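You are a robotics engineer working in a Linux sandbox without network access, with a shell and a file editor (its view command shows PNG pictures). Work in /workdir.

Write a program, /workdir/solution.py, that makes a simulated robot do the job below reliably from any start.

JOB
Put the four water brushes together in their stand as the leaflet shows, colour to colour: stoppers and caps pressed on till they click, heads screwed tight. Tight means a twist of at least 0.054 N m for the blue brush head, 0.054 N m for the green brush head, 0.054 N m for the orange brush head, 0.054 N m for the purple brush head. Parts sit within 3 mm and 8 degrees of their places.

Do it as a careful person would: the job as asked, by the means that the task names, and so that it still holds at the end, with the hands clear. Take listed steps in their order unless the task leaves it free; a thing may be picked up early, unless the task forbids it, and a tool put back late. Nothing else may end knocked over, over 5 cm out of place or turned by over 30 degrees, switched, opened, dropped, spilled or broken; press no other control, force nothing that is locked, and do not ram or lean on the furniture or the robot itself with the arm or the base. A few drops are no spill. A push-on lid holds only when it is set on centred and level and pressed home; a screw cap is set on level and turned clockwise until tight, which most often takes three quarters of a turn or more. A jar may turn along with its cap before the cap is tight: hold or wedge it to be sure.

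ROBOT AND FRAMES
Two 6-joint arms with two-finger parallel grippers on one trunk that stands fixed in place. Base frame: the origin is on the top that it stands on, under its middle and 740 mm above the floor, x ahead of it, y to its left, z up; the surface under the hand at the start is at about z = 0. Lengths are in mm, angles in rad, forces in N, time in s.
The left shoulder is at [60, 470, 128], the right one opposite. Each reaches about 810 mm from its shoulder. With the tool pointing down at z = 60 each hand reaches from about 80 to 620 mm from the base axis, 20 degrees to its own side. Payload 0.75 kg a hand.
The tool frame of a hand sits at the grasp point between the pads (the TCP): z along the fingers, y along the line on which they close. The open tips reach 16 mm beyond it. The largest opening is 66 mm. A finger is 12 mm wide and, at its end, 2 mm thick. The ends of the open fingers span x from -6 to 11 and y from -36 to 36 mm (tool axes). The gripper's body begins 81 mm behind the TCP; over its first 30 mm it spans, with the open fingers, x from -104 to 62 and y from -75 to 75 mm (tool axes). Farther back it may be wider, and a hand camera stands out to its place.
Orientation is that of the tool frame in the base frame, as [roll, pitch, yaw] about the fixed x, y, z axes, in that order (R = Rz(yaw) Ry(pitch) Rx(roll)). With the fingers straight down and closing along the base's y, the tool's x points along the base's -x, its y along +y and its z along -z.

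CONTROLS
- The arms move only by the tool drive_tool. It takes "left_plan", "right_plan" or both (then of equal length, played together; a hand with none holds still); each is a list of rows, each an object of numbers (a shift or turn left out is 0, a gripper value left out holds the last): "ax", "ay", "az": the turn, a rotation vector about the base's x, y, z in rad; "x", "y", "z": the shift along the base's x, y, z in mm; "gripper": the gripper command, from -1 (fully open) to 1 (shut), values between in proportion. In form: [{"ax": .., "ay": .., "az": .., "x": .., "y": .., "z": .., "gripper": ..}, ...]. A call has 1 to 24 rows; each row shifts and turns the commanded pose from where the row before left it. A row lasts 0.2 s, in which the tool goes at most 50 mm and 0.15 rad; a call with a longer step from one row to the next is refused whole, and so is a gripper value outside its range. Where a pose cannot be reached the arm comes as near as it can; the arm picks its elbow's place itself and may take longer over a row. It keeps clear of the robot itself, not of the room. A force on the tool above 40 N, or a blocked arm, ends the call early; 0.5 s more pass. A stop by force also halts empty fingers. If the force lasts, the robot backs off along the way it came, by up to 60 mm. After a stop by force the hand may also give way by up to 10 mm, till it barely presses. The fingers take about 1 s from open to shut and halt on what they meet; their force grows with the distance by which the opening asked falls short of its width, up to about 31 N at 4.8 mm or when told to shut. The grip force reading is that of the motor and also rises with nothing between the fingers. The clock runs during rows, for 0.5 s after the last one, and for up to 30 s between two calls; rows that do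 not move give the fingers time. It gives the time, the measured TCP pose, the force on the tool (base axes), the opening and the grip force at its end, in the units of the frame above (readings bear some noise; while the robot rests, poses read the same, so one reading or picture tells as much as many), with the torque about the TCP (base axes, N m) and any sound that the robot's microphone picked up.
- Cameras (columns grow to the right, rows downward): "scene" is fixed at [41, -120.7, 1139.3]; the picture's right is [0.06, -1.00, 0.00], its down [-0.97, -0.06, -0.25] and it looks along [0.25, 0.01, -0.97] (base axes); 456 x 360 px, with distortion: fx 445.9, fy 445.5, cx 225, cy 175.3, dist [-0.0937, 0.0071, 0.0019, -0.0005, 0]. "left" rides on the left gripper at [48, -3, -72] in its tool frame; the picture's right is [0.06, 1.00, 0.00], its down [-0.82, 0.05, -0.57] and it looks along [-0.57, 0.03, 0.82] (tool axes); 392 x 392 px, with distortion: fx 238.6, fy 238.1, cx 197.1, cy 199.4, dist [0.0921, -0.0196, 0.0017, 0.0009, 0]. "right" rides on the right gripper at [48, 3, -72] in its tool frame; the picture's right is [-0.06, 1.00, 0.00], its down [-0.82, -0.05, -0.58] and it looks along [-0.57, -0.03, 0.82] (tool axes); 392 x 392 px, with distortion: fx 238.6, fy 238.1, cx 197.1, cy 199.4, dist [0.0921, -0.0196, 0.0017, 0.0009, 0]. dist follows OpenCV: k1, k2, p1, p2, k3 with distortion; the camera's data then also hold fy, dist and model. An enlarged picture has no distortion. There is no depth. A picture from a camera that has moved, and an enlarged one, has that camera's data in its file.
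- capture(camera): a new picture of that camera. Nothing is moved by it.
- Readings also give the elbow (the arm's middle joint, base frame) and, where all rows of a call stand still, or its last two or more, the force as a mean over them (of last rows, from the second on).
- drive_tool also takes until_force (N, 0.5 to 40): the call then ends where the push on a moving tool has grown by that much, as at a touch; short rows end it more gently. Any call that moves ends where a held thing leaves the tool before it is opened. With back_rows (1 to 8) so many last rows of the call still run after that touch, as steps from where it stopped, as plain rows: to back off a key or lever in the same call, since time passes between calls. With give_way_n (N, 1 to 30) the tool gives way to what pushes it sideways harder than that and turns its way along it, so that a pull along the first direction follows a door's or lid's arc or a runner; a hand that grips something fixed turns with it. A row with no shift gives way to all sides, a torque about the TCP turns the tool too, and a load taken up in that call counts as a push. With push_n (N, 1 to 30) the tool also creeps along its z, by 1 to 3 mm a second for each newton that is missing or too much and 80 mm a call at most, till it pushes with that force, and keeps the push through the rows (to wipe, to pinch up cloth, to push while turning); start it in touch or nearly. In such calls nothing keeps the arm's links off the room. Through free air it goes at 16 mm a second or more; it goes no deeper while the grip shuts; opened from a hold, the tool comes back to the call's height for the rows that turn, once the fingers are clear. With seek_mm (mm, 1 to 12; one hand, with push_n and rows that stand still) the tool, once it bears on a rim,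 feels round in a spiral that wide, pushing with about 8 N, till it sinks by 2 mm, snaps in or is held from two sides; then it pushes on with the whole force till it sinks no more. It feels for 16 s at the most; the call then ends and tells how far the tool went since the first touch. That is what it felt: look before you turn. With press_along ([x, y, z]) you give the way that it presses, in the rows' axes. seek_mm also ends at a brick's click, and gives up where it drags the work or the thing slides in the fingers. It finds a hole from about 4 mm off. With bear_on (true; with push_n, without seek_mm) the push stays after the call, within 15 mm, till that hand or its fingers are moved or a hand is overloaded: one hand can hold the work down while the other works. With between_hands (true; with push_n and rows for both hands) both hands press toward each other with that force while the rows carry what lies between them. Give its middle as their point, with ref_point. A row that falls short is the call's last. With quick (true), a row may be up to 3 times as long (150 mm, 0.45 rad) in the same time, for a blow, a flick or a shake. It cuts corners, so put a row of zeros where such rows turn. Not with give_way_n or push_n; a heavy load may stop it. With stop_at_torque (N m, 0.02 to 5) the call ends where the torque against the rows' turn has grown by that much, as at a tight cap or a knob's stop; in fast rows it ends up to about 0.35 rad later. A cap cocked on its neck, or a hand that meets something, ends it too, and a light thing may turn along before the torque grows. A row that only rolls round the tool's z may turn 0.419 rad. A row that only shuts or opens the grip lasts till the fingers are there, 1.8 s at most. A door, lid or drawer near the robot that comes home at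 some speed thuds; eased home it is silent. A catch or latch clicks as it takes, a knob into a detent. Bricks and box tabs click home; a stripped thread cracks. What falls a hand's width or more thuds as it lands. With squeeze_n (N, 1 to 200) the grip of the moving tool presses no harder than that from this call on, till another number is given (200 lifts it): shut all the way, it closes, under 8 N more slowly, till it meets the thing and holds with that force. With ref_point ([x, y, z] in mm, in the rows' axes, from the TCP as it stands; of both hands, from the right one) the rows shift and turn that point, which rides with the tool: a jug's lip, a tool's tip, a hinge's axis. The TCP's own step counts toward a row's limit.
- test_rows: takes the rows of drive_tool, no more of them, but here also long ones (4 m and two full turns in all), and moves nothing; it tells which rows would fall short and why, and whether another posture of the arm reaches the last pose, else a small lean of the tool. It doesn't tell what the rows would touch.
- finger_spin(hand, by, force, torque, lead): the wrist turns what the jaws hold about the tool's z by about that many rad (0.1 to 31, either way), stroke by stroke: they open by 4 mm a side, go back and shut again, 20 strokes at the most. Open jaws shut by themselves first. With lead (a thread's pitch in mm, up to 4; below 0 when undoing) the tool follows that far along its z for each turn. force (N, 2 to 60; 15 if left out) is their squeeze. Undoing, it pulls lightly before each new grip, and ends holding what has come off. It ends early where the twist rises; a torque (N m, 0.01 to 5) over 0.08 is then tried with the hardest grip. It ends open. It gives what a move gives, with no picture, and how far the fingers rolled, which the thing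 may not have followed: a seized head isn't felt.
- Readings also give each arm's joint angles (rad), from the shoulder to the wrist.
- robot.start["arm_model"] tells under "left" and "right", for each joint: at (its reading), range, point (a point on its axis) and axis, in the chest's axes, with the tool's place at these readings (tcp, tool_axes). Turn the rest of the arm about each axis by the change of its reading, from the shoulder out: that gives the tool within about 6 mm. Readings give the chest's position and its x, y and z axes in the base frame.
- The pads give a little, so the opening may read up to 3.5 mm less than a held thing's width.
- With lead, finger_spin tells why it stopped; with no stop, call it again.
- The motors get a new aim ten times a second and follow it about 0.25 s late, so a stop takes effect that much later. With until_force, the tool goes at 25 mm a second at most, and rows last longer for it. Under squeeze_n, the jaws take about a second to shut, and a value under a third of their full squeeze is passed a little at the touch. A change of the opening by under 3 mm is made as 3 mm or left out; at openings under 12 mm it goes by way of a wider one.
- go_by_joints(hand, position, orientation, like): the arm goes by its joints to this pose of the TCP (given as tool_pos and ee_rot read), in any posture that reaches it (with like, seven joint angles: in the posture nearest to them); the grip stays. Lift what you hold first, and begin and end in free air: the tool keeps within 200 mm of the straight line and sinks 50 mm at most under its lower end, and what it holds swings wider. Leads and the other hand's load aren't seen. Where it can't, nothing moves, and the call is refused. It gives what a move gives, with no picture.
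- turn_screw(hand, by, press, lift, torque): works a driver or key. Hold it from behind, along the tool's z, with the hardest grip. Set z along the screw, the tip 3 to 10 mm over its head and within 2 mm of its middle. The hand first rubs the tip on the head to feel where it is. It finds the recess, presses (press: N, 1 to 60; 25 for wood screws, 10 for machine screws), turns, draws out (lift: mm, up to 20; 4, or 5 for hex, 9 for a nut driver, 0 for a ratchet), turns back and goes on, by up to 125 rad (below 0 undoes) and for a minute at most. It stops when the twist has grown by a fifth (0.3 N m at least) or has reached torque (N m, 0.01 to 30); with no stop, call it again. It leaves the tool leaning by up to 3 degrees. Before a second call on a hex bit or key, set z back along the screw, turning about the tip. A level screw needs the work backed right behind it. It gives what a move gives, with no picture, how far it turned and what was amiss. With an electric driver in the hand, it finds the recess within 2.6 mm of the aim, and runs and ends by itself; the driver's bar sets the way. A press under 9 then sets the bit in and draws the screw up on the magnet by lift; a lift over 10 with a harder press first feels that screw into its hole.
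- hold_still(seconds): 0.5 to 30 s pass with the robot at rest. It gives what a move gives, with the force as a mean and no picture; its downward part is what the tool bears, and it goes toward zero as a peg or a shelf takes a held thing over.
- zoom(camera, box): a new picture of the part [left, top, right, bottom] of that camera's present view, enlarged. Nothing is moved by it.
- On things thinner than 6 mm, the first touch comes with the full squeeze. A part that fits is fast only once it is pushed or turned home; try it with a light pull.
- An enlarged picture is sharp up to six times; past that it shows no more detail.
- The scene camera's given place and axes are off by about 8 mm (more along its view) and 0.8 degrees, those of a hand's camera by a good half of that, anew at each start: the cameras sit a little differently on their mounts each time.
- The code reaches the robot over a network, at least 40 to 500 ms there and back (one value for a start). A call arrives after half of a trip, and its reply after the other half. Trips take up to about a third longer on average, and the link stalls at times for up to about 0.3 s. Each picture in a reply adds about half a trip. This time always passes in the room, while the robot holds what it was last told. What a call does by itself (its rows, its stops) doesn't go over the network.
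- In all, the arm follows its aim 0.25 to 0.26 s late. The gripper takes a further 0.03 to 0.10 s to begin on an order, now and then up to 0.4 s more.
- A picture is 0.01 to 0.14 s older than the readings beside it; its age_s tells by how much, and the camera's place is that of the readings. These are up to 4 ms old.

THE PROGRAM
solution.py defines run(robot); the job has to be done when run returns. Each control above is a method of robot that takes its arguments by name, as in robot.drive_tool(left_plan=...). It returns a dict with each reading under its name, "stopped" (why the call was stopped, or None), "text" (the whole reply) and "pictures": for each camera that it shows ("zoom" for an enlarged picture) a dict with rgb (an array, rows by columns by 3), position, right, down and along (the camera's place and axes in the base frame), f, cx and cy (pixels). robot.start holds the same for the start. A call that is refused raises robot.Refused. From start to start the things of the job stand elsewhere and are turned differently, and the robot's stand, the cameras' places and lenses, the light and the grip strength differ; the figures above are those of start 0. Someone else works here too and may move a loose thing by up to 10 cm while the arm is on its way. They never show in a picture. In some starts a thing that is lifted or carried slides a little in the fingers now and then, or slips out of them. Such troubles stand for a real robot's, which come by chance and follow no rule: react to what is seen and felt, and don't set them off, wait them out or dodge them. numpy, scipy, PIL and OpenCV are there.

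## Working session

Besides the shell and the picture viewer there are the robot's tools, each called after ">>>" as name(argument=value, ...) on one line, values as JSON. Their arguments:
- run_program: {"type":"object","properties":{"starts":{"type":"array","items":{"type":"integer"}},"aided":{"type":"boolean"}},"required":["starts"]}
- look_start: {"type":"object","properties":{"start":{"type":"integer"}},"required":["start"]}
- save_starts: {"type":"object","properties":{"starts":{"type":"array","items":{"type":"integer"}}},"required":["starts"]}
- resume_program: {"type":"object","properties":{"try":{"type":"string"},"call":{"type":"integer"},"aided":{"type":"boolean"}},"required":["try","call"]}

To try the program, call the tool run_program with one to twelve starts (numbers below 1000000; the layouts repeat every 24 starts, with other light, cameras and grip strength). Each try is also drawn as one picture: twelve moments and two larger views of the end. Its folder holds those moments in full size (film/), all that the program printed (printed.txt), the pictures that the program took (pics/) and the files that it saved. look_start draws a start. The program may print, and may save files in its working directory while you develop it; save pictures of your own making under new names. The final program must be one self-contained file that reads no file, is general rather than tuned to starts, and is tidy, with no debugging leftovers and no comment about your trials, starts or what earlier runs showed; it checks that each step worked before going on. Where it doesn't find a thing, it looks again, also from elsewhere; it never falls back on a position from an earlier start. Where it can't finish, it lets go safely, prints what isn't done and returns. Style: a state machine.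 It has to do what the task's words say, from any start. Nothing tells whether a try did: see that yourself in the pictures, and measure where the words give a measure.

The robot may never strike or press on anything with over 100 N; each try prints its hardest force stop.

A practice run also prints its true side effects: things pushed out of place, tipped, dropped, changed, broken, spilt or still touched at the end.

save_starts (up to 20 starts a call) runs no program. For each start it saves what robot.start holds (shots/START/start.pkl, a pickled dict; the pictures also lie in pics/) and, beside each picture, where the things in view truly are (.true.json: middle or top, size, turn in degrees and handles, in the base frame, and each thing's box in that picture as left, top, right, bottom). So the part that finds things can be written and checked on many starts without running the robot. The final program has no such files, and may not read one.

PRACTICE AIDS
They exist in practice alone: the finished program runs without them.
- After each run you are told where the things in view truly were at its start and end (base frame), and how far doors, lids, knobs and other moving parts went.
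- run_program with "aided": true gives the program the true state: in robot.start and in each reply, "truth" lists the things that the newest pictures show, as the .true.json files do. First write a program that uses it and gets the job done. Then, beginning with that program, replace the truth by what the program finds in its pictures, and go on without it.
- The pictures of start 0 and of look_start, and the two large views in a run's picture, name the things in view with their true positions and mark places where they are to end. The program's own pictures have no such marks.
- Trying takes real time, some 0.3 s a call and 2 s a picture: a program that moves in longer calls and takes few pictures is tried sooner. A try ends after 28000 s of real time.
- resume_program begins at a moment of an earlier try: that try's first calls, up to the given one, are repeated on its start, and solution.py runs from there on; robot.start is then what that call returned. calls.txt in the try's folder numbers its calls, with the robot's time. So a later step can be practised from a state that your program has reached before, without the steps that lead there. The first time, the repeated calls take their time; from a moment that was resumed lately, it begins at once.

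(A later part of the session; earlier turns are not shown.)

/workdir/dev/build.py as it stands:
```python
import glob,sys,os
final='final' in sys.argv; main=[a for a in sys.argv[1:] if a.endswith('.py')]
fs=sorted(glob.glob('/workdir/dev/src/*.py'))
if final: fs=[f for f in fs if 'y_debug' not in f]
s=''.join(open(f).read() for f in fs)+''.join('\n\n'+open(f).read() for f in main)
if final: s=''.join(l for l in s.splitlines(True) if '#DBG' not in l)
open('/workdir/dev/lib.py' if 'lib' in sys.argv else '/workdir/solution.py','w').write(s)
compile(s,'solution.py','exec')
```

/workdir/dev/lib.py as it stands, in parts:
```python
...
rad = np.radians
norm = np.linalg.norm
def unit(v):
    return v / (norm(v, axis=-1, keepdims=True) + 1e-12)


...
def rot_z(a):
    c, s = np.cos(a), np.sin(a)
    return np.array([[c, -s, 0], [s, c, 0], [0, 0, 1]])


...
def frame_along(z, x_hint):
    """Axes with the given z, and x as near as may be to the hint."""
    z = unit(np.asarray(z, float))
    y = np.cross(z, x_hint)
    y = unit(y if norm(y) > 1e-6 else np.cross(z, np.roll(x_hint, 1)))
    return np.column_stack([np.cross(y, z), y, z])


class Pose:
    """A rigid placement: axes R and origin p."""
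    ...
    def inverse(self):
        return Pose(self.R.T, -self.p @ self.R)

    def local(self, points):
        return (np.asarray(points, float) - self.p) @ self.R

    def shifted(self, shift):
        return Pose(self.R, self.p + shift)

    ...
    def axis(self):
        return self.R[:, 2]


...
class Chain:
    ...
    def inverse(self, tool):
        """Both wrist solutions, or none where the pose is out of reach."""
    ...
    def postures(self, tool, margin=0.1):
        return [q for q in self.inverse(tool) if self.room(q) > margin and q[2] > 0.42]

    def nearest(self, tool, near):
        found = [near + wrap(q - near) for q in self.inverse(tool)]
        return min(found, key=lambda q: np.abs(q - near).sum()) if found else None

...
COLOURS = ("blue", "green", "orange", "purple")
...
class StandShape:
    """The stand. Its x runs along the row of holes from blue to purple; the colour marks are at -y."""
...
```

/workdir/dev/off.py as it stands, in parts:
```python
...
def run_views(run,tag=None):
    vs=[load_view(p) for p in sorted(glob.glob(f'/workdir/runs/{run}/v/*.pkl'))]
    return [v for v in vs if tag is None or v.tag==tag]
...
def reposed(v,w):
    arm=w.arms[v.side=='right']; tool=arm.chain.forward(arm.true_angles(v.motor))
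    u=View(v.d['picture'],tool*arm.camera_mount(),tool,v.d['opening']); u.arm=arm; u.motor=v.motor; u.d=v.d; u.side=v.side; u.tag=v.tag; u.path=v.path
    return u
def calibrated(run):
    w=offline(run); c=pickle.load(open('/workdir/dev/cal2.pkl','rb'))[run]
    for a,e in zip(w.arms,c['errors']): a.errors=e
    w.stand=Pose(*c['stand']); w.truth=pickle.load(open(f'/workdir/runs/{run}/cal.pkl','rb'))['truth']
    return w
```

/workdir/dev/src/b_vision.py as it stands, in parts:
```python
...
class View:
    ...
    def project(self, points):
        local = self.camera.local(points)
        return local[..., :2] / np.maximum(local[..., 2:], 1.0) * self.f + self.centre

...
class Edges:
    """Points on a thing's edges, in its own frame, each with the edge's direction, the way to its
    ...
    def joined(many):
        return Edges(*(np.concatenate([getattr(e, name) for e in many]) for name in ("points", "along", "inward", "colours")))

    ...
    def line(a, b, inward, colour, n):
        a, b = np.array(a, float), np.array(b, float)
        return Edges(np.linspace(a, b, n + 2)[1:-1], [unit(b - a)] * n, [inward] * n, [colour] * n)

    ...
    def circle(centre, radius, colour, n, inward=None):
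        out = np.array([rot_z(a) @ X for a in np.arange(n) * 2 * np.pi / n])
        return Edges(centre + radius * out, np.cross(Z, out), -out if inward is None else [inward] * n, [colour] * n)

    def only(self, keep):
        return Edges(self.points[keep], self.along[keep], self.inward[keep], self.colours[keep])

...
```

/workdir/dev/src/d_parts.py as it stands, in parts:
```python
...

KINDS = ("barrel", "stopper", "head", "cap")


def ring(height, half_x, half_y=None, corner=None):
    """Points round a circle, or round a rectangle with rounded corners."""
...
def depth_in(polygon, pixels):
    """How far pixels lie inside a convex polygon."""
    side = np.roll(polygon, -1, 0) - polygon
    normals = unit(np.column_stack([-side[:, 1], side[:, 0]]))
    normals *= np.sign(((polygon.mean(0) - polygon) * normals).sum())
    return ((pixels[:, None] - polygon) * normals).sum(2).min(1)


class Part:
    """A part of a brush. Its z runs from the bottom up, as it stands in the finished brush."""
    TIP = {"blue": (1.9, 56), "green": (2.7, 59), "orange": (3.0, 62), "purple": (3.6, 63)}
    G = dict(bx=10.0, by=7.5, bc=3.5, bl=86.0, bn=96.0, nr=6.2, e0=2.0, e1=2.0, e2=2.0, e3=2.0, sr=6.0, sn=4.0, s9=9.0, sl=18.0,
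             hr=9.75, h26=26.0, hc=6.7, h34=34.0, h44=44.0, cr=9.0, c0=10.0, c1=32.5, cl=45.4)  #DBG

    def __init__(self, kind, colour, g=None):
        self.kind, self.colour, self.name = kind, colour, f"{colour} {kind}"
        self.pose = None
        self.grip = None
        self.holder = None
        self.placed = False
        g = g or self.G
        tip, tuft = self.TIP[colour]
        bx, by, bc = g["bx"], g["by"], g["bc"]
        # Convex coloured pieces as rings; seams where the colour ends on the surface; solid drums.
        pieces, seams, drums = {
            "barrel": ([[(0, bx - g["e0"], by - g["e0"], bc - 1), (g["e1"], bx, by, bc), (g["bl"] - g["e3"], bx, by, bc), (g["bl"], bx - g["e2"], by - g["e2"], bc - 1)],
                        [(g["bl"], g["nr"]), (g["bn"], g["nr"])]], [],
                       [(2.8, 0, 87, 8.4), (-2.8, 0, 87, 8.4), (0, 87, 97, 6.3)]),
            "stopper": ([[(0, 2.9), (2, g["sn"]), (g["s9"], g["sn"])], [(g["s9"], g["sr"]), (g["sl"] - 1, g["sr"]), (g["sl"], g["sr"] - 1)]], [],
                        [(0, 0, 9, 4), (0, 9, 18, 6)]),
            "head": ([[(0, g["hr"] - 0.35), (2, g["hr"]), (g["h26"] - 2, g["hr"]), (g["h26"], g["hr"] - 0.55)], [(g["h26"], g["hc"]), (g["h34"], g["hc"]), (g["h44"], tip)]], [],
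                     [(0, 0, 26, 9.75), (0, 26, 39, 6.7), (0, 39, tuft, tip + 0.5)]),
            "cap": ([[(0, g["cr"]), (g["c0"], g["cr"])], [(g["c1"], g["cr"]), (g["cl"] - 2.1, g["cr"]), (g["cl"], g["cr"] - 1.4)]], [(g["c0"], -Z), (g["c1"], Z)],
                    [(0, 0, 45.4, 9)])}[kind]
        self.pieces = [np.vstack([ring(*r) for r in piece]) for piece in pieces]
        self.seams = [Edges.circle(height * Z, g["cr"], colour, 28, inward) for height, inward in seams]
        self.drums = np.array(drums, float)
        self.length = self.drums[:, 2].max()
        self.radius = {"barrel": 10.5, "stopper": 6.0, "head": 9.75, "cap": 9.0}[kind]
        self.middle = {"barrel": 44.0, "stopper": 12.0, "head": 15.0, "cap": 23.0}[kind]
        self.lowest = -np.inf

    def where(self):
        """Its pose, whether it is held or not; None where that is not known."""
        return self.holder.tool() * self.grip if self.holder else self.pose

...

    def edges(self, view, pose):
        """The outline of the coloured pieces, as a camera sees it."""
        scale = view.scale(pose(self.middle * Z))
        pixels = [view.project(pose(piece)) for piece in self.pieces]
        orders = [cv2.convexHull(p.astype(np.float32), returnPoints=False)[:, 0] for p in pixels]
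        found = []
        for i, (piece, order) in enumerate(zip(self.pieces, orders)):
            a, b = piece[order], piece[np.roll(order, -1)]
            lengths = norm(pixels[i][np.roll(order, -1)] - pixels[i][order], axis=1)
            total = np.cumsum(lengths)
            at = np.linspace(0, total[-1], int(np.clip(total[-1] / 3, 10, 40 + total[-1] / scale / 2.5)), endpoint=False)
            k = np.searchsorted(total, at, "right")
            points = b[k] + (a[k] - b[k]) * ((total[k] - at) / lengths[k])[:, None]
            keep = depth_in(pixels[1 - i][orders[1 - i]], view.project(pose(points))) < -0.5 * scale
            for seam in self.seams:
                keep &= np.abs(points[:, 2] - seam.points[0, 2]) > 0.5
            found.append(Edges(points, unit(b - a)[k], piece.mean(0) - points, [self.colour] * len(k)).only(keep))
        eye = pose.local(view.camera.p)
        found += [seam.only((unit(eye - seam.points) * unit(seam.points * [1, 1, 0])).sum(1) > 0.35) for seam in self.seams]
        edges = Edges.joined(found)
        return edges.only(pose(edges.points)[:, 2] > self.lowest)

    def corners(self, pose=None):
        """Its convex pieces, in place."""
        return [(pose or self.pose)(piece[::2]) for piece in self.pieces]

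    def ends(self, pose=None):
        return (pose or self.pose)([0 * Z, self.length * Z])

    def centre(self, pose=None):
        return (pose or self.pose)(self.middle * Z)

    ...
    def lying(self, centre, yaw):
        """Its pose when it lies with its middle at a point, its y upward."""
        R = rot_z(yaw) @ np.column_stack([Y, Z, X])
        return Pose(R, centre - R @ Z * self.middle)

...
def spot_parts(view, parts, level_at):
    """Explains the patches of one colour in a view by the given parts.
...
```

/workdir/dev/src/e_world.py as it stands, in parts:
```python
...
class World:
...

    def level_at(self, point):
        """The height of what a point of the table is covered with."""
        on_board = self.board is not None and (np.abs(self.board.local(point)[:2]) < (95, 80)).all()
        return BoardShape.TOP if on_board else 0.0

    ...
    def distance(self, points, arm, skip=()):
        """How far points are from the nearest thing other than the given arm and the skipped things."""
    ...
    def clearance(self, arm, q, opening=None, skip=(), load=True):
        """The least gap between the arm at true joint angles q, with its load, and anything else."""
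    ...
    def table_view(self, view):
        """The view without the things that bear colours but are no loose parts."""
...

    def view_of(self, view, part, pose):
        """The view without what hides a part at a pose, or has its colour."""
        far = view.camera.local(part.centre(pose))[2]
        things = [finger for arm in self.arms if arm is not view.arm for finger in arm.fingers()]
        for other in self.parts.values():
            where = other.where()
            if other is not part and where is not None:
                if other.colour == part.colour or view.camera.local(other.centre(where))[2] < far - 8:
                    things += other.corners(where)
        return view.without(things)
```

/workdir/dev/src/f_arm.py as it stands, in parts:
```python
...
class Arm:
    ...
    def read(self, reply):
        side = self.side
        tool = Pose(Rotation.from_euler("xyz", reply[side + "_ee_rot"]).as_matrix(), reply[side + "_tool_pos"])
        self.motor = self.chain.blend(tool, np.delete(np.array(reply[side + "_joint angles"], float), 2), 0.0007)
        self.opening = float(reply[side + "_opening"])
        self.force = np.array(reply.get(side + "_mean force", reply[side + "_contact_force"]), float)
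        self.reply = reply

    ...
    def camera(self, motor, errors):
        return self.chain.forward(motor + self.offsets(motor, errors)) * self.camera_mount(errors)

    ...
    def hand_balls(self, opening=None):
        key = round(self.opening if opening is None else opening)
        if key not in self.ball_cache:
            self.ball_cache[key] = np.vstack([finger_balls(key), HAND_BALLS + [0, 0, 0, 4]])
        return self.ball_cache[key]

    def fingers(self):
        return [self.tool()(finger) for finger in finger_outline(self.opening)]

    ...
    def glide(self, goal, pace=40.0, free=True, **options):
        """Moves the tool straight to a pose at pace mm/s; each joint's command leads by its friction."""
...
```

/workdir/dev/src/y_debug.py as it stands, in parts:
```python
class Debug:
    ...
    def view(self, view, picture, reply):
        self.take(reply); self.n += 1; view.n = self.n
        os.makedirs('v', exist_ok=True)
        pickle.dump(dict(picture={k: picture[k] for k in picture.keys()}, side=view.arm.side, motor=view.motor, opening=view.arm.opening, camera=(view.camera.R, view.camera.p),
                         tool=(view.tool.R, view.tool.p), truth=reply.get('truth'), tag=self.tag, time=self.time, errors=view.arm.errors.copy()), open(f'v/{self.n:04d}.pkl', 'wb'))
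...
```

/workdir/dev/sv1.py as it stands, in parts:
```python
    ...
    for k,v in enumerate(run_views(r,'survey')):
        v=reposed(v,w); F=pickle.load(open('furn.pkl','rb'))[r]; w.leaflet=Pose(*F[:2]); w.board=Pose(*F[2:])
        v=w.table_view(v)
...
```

```bash
cd /workdir; python3 - <<'EOF'
p='dev/src/d_parts.py'; s=open(p).read()
a=s.index('    def edges(self, view, pose):'); b=s.index('    def corners(self')
s=s[:a]+s[b:]
s=s.replace('''class Part:
''','''class Shape:
    """Convex pieces of one colour, and the seams at which the colour ends on a surface."""

    def __init__(self, colour, pieces, seams=(), lowest=-np.inf):
        self.colour, self.pieces, self.seams, self.lowest = colour, pieces, seams, lowest

    def edges(self, view, pose):
        """The outline as a camera sees it, above the lowest height."""
        scale = view.scale(pose(self.pieces[-1].mean(0)))
        pixels = [view.project(pose(piece)) for piece in self.pieces]
        orders = [cv2.convexHull(p.astype(np.float32), returnPoints=False)[:, 0] for p in pixels]
        hulls = [p[order] for p, order in zip(pixels, orders)]
        found = []
        for piece, order, hull in zip(self.pieces, orders, hulls):
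            a, b = piece[order], piece[np.roll(order, -1)]
            lengths = norm(np.roll(hull, -1, 0) - hull, axis=1)
            total = np.cumsum(lengths)
            at = np.linspace(0, total[-1], int(np.clip(total[-1] / 3, 14, 40 + total[-1] / scale / 2.5)), endpoint=False)
            k = np.searchsorted(total, at, "right")
            points = b[k] + (a[k] - b[k]) * ((total[k] - at) / lengths[k])[:, None]
            keep = np.ones(len(k), bool)
            for other in hulls:
                if other is not hull:
                    keep &= depth_in(other, view.project(pose(points))) < -0.5 * scale
            for seam in self.seams:
                keep &= np.abs(points[:, 2] - seam.points[0, 2]) > 0.5
            found.append(Edges(points, unit(b - a)[k], piece.mean(0) - points, [self.colour] * len(k)).only(keep))
        eye = pose.local(view.camera.p)
        found += [seam.only((unit(eye - seam.points) * unit(seam.points * [1, 1, 0])).sum(1) > 0.35) for seam in self.seams]
        edges = Edges.joined(found)
        return edges.only(pose(edges.points)[:, 2] > self.lowest)


class Part(Shape):
''')
s=s.replace('''        self.kind, self.colour, self.name = kind, colour, f"{colour} {kind}"''','''        self.kind, self.name = kind, f"{colour} {kind}"''')
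s=s.replace('''        self.pieces = [np.vstack([ring(*r) for r in piece]) for piece in pieces]
        self.seams = [Edges.circle(height * Z, g["cr"], colour, 28, inward) for height, inward in seams]
''','''        super().__init__(colour, [np.vstack([ring(*r) for r in piece]) for piece in pieces],
                         [Edges.circle(height * Z, g["cr"], colour, 28, inward) for height, inward in seams])
''')
s=s.replace("        self.lowest = -np.inf\n\n    def where","\n    def where")
s=s.replace('''        self.placed = False
''','''        self.placed = False
        self.done = False
        self.failures = 0
''')
s=s.replace('''KINDS = ("barrel", "stopper", "head", "cap")
''','''KINDS = ("barrel", "stopper", "head", "cap")
SEAT = {"barrel": 0.0, "stopper": 87.0, "head": 86.5, "cap": 112.5}  # above the barrel's bottom
''')
open(p,'w').write(s)
p='dev/src/e_world.py'; s=open(p).read()
s=s.replace('''    def level_at(self''','''    def below(self, part):
        """The parts of the same brush that go on before it."""
        return [self.parts[kind, part.colour] for kind in KINDS[:KINDS.index(part.kind)]]

    def hole(self, colour):
        return self.stand * Pose(p=(StandShape.HOLE_X[colour], 0, StandShape.FLOOR))

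    def seat(self, part):
        """Its pose in the finished brush."""
        if part.kind == "barrel":
            return self.hole(part.colour)
        return self.parts["barrel", part.colour].pose * Pose(p=SEAT[part.kind] * Z)

    def level_at(self''')
s=s.replace('''    def view_of(self, view, part, pose):
        """The view without what hides a part at a pose, or has its colour."""
        far = view.camera.local(part.centre(pose))[2]
''','''    def view_of(self, view, point, wanted=()):
        """The view without what hides the wanted parts at a point, or has their colour."""
        far = view.camera.local(point)[2]
''')
s=s.replace('''            if other is not part and where is not None:
                if other.colour == part.colour or view''','''            if other not in wanted and where is not None:
                if any(other.colour == part.colour for part in wanted) or view''')
open(p,'w').write(s)
EOF
cat > dev/src/g_plans.py <<'EOF'


# ---------------------------------------------------------------- planning how to hold and set a part

PAD_MIDDLE = 2.5
HOVER = 45.0


class Hold:
    """A way of holding a part.

    height: where on the part the pads are. tilt: by how much the fingers point down when the part is upright.
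    side: 1 with the camera below the fingers then, -1 with the camera above.
    """
    HEIGHTS = {"barrel": (50, 62, 74), "stopper": (14.5,), "head": (15, 20), "cap": (28, 37)}
    TILTS = ((1, 30, 0.0), (1, 22, 0.3), (1, 12, 0.9), (1, 2, 1.6), (-1, 44, 1.2), (-1, 30, 1.8), (-1, 15, 2.4),
             (1, -15, 3.0), (-1, -15, 3.0), (1, 60, 1.0), (1, 90, 1.2))

    def __init__(self, part, height, tilt, side, cost):
        self.part, self.height, self.tilt, self.side, self.cost = part, height, tilt, side, cost

    @classmethod
    def all_for(cls, part):
        holds = [cls(part, height, rad(tilt), side, cost + 0.4 * k)
                 for k, height in enumerate(cls.HEIGHTS[part.kind]) for side, tilt, cost in cls.TILTS]
        return sorted(holds, key=lambda hold: hold.cost)

    def grip(self, depth):
        """The part's pose in the tool frame, with the pads' middle at a depth along the fingers."""
        up = np.array([-self.side * np.cos(self.tilt), 0, -np.sin(self.tilt)])
        return Pose(frame_along(up, Y), np.array([PAD_MIDDLE, 0, depth]) - self.height * up)


class Take:
    """A planned grasp: the arm, the hold, the posture at the part and the one above it."""

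    def __init__(self, arm, hold, grip, opening, posture, above, cost):
        self.arm, self.hold, self.grip, self.opening = arm, hold, grip, opening
        self.posture, self.above, self.cost = posture, above, cost


def spun(pose, angle):
    return Pose(pose.R @ rot_z(angle), pose.p)


def awkwardness(arm, q):
    """A cost for postures in which the arm moves badly: wrist or elbow straight, joints near their ends."""
    return (4 * max(0, 0.55 - abs(q[4])) + 3 * max(0, 0.8 - q[2]) + 3 * max(0, 0.35 - arm.chain.room(q))
            + 0.1 * abs(q[3]) + 0.3 * (q[4] < 0))


def postures_with_lift(arm, tool, lift):
    """Pairs of postures at a pose and a shift away from it, between which the arm can glide."""
    for q in arm.chain.postures(tool, 0.12):
        away = arm.chain.nearest(tool.shifted(lift), q)
        if away is not None and arm.chain.room(away) > 0.08 and away[2] > 0.36:
            if min(abs(q[4]), abs(away[4])) > 0.22 and np.abs(away - q).max() < 0.6:
                yield q, away


class Planner:
    def __init__(self, world):
        self.world = world

    def spins(self, part, pose, hold):
        """Turns about the part's axis from which the fingers may come, each with a cost."""
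        if abs(pose.axis[2]) > 0.75:
            return [(a, 0.0) for a in rad(np.arange(0, 360, 180 if part.kind == "barrel" else 30))]
        if part.kind == "barrel":
            return [(0.0, 0.0), (np.pi, 0.0)]
        level = np.arctan2(-pose.R[2, 0], pose.R[2, 1])
        return [(level + half + rad(lean), abs(lean) / 25) for lean in (0, 12, -12, 24, -24) for half in (0, np.pi)]

    def takes(self, arm, hold, pose):
        """The ways in which an arm can grasp a part that has a pose."""
        world, part = self.world, hold.part
        loose = world.loose()
        support = world.floor + world.level_at(pose(hold.height * Z))
        found = []
        for spin, cost in self.spins(part, pose, hold):
            tool = spun(pose, spin) * hold.grip(0).inverse()
            if tool.axis[2] > -0.6:
                continue
            for opening, cramp in ((2 * part.radius + 9, 0.0), (2 * part.radius + 4.5, 0.6)):
                tips = tool([(x, y * (opening / 2 + 1), 16) for x in (-1.5, 6.5) for y in (1, -1)])
                depth = max(6.0, (support + 1.3 - tips[:, 2].min()) / -tool.axis[2])
                if depth > 13.6:
                    continue
                at = tool.shifted(-depth * tool.axis)
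                for q, above in postures_with_lift(arm, at, HOVER * Z):
                    if world.clearance(arm, q, opening, [part, "arms", *loose], False) < 0.2:
                        continue
                    gap = world.clearance(arm, q, opening, [part, "arms", "table", "board"], False)
                    if gap > -3 and world.clearance(arm, above, opening, [part, "arms"], False) > 12:
                        total = hold.cost + cost + cramp + awkwardness(arm, q) + 0.25 * max(0, 3 - gap) + 2.5 * max(0, -gap)
                        found.append(Take(arm, hold, hold.grip(depth), opening, q, above, total))
            if found and min(take.cost for take in found) < hold.cost + cost + 0.5:
                break
        return sorted(found, key=lambda take: take.cost)

    def settings(self, arm, part, grip):
        """(cost, posture at the seat, posture above it) for setting a held part in its place."""
        world, found = self.world, []
        seat = world.seat(part)
        opening = 2 * part.radius + 8
        skip = [part, "arms", *world.below(part)]
        for angle in rad(np.arange(0, 360, 180 if part.kind == "barrel" else 15)):
            tool = spun(seat, angle) * grip.inverse()
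            if part.kind == "barrel":
                tool = tool.shifted(6 * Z)
            for q, above in postures_with_lift(arm, tool, (HOVER + ENTRY[part.kind]) * Z):
                found.append((awkwardness(arm, q) + awkwardness(arm, above), q, above))
        clear = []
        for cost, q, above in sorted(found, key=lambda item: item[0]):
            if clear and cost > clear[0][0]:
                break
            gap = world.clearance(arm, q, opening, skip, False)
            if gap > 2 and world.clearance(arm, above, opening, skip, False) > 12:
                clear = sorted(clear + [(cost + 0.08 * max(0, 12 - gap), q, above)], key=lambda item: item[0])
        return clear

    def direct(self, part, pose, known=None):
        """The best grasp from which a part can go straight to its place, or None."""
        known = {} if known is None else known
        best, least = None, np.inf
        for k, hold in enumerate(Hold.all_for(part)):
            for arm in self.world.arms:
                if hold.cost >= least or hold.tilt < 0:
                    continue
                if (k, arm) not in known:
                    known[k, arm] = min([s[0] for s in self.settings(arm, part, hold.grip(11))], default=np.inf)
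                if hold.cost + known[k, arm] < least:
                    for take in self.takes(arm, hold, pose)[:1]:
                        if take.cost + known[k, arm] < least:
                            best, least = take, take.cost + known[k, arm]
        if best:
            best.total = least
        return best

    def free_spots(self, part, near):
        """Places on the table with room for a part, the nearest first."""
        spots = np.array(list(itertools.product(np.arange(130, 500, 30.0), np.arange(-420, 361, 30.0), [8.0])))
        room = self.world.distance(spots, None, [part, "table", "arms"])
        cost = norm(spots - near, axis=1) / 150 + np.maximum(0, 110 - room) / 25 + np.abs(spots[:, 0] - 300) / 120
        order = np.argsort(cost)
        return spots[order[room[order] > part.length / 2 + 18]]

    def laying(self, arm, part, grip, spot, yaw):
        """(pose, posture, posture above) for laying a held part down, or None."""
        pose = part.lying(spot, yaw)
        tool = min((spun(pose, a) * grip.inverse() for a in (0, np.pi)), key=lambda tool: tool.axis[2])
        balls = arm.hand_balls(2 * part.radius + 8)
        lowest = min(np.vstack(part.corners(tool * grip))[:, 2].min(), (tool(balls[:, :3])[:, 2] - balls[:, 3]).min())
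        if np.vstack(part.corners(tool * grip))[:, 2].min() - lowest > 6:
            return None
        tool = tool.shifted((0.8 - lowest) * Z)
        for q, above in postures_with_lift(arm, tool, HOVER * Z):
            if awkwardness(arm, q) < 1.5 and self.world.clearance(arm, q, 2 * part.radius + 8, [part, "arms", "table"], False) > 8:
                return tool * grip, q, above
        return None

    def aside(self, arm, part, grip, near, known):
        """Where to lay a held part so that it can then go straight to its place, or None."""
        best, least = None, np.inf
        for count, spot in enumerate(self.free_spots(part, near)[:120]):
            for yaw in rad(np.arange(0, 360, 45)):
                laying = self.laying(arm, part, grip, spot, yaw)
                take = laying and self.direct(part, part.lying(spot, yaw), known)
                if take and take.total < least:
                    best, least = laying, take.total
            if least < 2 + 0.1 * count:
                break
        return best

    def indirect(self, part):
        """The best grasp for laying a part elsewhere, or None."""
        takes, known = [], {}
        for hold in Hold.all_for(part):
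            for arm in self.world.arms:
                for take in self.takes(arm, hold, part.pose)[:1]:
                    take.cost += 2 * abs(hold.tilt - 0.2) - hold.cost + abs(hold.height - part.middle) / 25
                    takes.append(take)
        for take in sorted(takes, key=lambda take: take.cost)[:5]:
            if self.aside(take.arm, part, take.grip, part.centre(), known):
                return take
        return None


ENTRY = {"barrel": 26.0, "stopper": 9.0, "head": 18.5, "cap": 37.0}  # how far a part goes in from first overlap
EOF
python3 dev/build.py lib; cd dev; cat > pl1.py <<'EOF'
from off import *
np.set_printoptions(precision=1,suppress=True,linewidth=260,floatmode='fixed')
def surveyed(r):
    w=calibrated(r); F=pickle.load(open('furn.pkl','rb'))[r]; w.leaflet=Pose(*F[:2]); w.board=Pose(*F[2:]); w.floor=0; S=[]
    for v in run_views(r,'survey'):
        v=w.table_view(reposed(v,w))
        for c in COLOURS: S+=spot_parts(v,[w.parts[k,c] for k in KINDS],w.level_at)
    for part,fit,sight in sorted(S,key=lambda s:-s[1].share*s[2]):
        if part.pose is None and fit.share*sight>0.45: part.pose=fit.pose
    return w
if __name__=='__main__':
  for r in sys.argv[1:]:
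    w=surveyed(r); P=Planner(w); line=[]
    for (k,c),part in w.parts.items():
        t0=time.time()
        if part.pose is None: line.append(f'{c[0]}:?')
        else:
            t=P.direct(part,part.pose); tag=''
            if t is None or t.total>4.5: tag=f'[{t and round(t.total,1)}]'; t=P.indirect(part)
            line.append(f'{c[0]}:'+tag+('none' if t is None else f'{t.arm.side[0]}{t.hold.side*1:+d}/{np.degrees(t.hold.tilt):.0f}/{t.hold.height:.0f}={getattr(t,"total",t.cost):.1f}')+(f'({time.time()-t0:.0f}s)' if time.time()-t0>1.5 else ''))
        part.pose=w.seat(part); part.placed=True
        if c=='purple': print(r[4:],k,*line); line=[]
EOF
time python3 pl1.py 009_start0 009_start1 010_start2 010_start5 010_start9 010_start13 010_start18 010_start21  010_start22 010_start23
```

```text
start0 barrel b:l+1/30/50=0.5 g:l+1/30/50=0.3 o:l+1/22/50=1.1 p:l+1/22/50=0.9
start0 stopper b:r+1/30/14=0.3 g:r+1/30/14=0.3 o:r+1/22/14=1.3 p:r+1/22/14=1.2
start0 head b:r+1/30/15=0.3 g:r-1/15/15=3.3 o:r-1/15/15=2.8 p:r+1/2/15=2.5
start0 cap b:r+1/30/28=0.3 g:r+1/30/28=0.3 o:r-1/15/28=2.7 p:r+1/2/28=2.0
start1 barrel b:l+1/12/50=1.6 g:[None]l+1/-15/50=1.2 o:l+1/12/50=1.9 p:l+1/22/50=1.2
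start1 stopper b:r+1/30/14=0.2 g:[None]r-1/-15/14=1.0 o:[None]none p:r+1/2/14=2.8
start1 head b:r+1/12/15=1.2 g:r+1/30/15=0.9 o:r+1/22/15=1.0 p:r+1/30/15=0.9
start1 cap b:r+1/2/28=2.5 g:r+1/30/28=0.3 o:r+1/30/28=0.4 p:[None]none
start2 barrel b:[None]l+1/2/50=0.6 g:[None]none o:l+1/22/50=1.4 p:l+1/12/50=1.8
start2 stopper b:[None]none g:r+1/30/14=0.3 o:r+1/30/14=0.4 p:l-1/15/14=2.8
start2 head b:r+1/2/15=1.9 g:r+1/30/15=0.3 o:l+1/30/15=0.3 p:r-1/15/15=4.0
start2 cap b:r+1/30/28=0.3 g:[None]none o:[None]none p:r+1/22/28=1.2
start5 barrel b:l+1/30/50=0.3 g:l+1/30/50=0.3 o:l+1/22/50=0.9 p:l+1/22/50=1.4
start5 stopper b:r+1/30/14=0.3 g:r+1/30/14=0.2 o:r+1/22/14=0.6 p:r+1/12/14=2.3
start5 head b:r+1/2/15=3.1 g:r+1/2/15=1.9 o:r+1/22/15=0.6 p:r+1/30/15=0.2
start5 cap b:r-1/30/28=2.1 g:l-1/30/28=2.4 o:[None]none p:l+1/22/28=0.6
start9 barrel b:l+1/30/50=0.3 g:[None]none o:l+1/30/50=0.4 p:l+1/30/50=0.6
start9 stopper b:r+1/22/14=0.6 g:[None]l+1/-15/14=2.1 o:r+1/12/14=1.3 p:r+1/22/14=1.7
start9 head b:r+1/2/15=2.0 g:[None]none o:r+1/30/15=0.3 p:r+1/30/15=0.7
start9 cap b:r+1/2/28=2.0 g:r+1/30/28=0.3 o:[None]r-1/-15/28=1.1 p:r+1/12/28=1.7
start13 barrel b:l+1/30/50=0.3 g:l+1/30/50=0.2 o:l+1/30/50=0.2 p:[None]l+1/12/50=0.3
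start13 stopper b:? g:r+1/30/14=0.3 o:r+1/22/14=1.3 p:l+1/30/14=0.4
start13 head b:r+1/22/15=0.7 g:r+1/12/15=1.7 o:[None]l+1/-15/15=0.9 p:r+1/30/15=0.3
start13 cap b:[None]none g:l-1/15/28=2.7 o:[None]none p:r+1/30/28=0.3
start18 barrel b:l+1/30/50=0.3 g:[None]l-1/15/50=1.0 o:l+1/2/62=3.1 p:l+1/30/50=2.1
start18 stopper b:r+1/12/14=1.2 g:[None]none o:[None]l-1/-15/14=1.0 p:r+1/30/14=0.2
start18 head b:r+1/30/15=0.3 g:l+1/30/15=0.3 o:r+1/30/15=0.3 p:r-1/15/15=2.7
start18 cap b:[None]none g:r+1/30/28=0.7 o:r-1/15/28=2.8 p:r+1/30/28=0.2
start21 barrel b:l+1/30/50=0.3 g:l+1/30/50=0.3 o:l+1/30/50=0.3 p:l-1/30/50=2.2
start21 stopper b:r+1/30/14=0.3 g:r+1/30/14=0.3 o:r-1/44/14=1.7 p:r+1/30/14=0.2
start21 head b:r+1/12/15=1.3 g:r+1/30/15=0.5 o:[11.5]r+1/-15/15=9.4 p:r+1/22/15=0.8
start21 cap b:r+1/30/28=0.4 g:r+1/30/37=0.6 o:r+1/30/28=0.3 p:r+1/30/28=0.3
start22 barrel b:[None]none g:l+1/30/50=0.2 o:[None]l+1/12/50=0.3 p:[None]l+1/12/50=0.3
start22 stopper b:r+1/30/14=0.3 g:r+1/2/14=1.9 o:r+1/30/14=0.6 p:r+1/30/14=0.3
start22 head b:r+1/22/15=0.6 g:[None]r-1/-15/15=1.0 o:r+1/30/15=0.3 p:r+1/30/15=0.7
start22 cap b:r+1/22/28=1.3 g:r+1/30/28=0.3 o:[None]none p:r-1/15/28=3.2
start23 barrel b:[None]l-1/15/50=0.4 g:l+1/30/50=1.8 o:l-1/44/50=1.4 p:l+1/30/50=0.2
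start23 stopper b:r+1/30/14=0.2 g:r+1/22/14=0.5 o:r+1/12/14=1.5 p:r+1/22/14=1.4
start23 head b:[None]none g:r+1/30/15=0.2 o:l+1/30/15=0.4 p:r+1/30/15=0.9
start23 cap b:[None]none g:r+1/2/28=2.3 o:r+1/12/28=1.3 p:r+1/30/28=0.8
real	1m8.721s
user	1m5.975s
sys	0m1.119s
```

```bash
cd /workdir && wc -l dev/src/*.py && cat dev/build.py
```

```text
  194 dev/src/a_geometry.py
  214 dev/src/b_vision.py
   93 dev/src/c_stand.py
   81 dev/src/d2_furniture.py
  214 dev/src/d_parts.py
  148 dev/src/e_world.py
  332 dev/src/f_arm.py
  189 dev/src/g_plans.py
   23 dev/src/y_debug.py
 1488 total
import glob,sys,os
final='final' in sys.argv; main=[a for a in sys.argv[1:] if a.endswith('.py')]
fs=sorted(glob.glob('/workdir/dev/src/*.py'))
if final: fs=[f for f in fs if 'y_debug' not in f]
s=''.join(open(f).read() for f in fs)+''.join('\n\n'+open(f).read() for f in main)
if final: s=''.join(l for l in s.splitlines(True) if '#DBG' not in l)
open('/workdir/dev/lib.py' if 'lib' in sys.argv else '/workdir/solution.py','w').write(s)
compile(s,'solution.py','exec')
```

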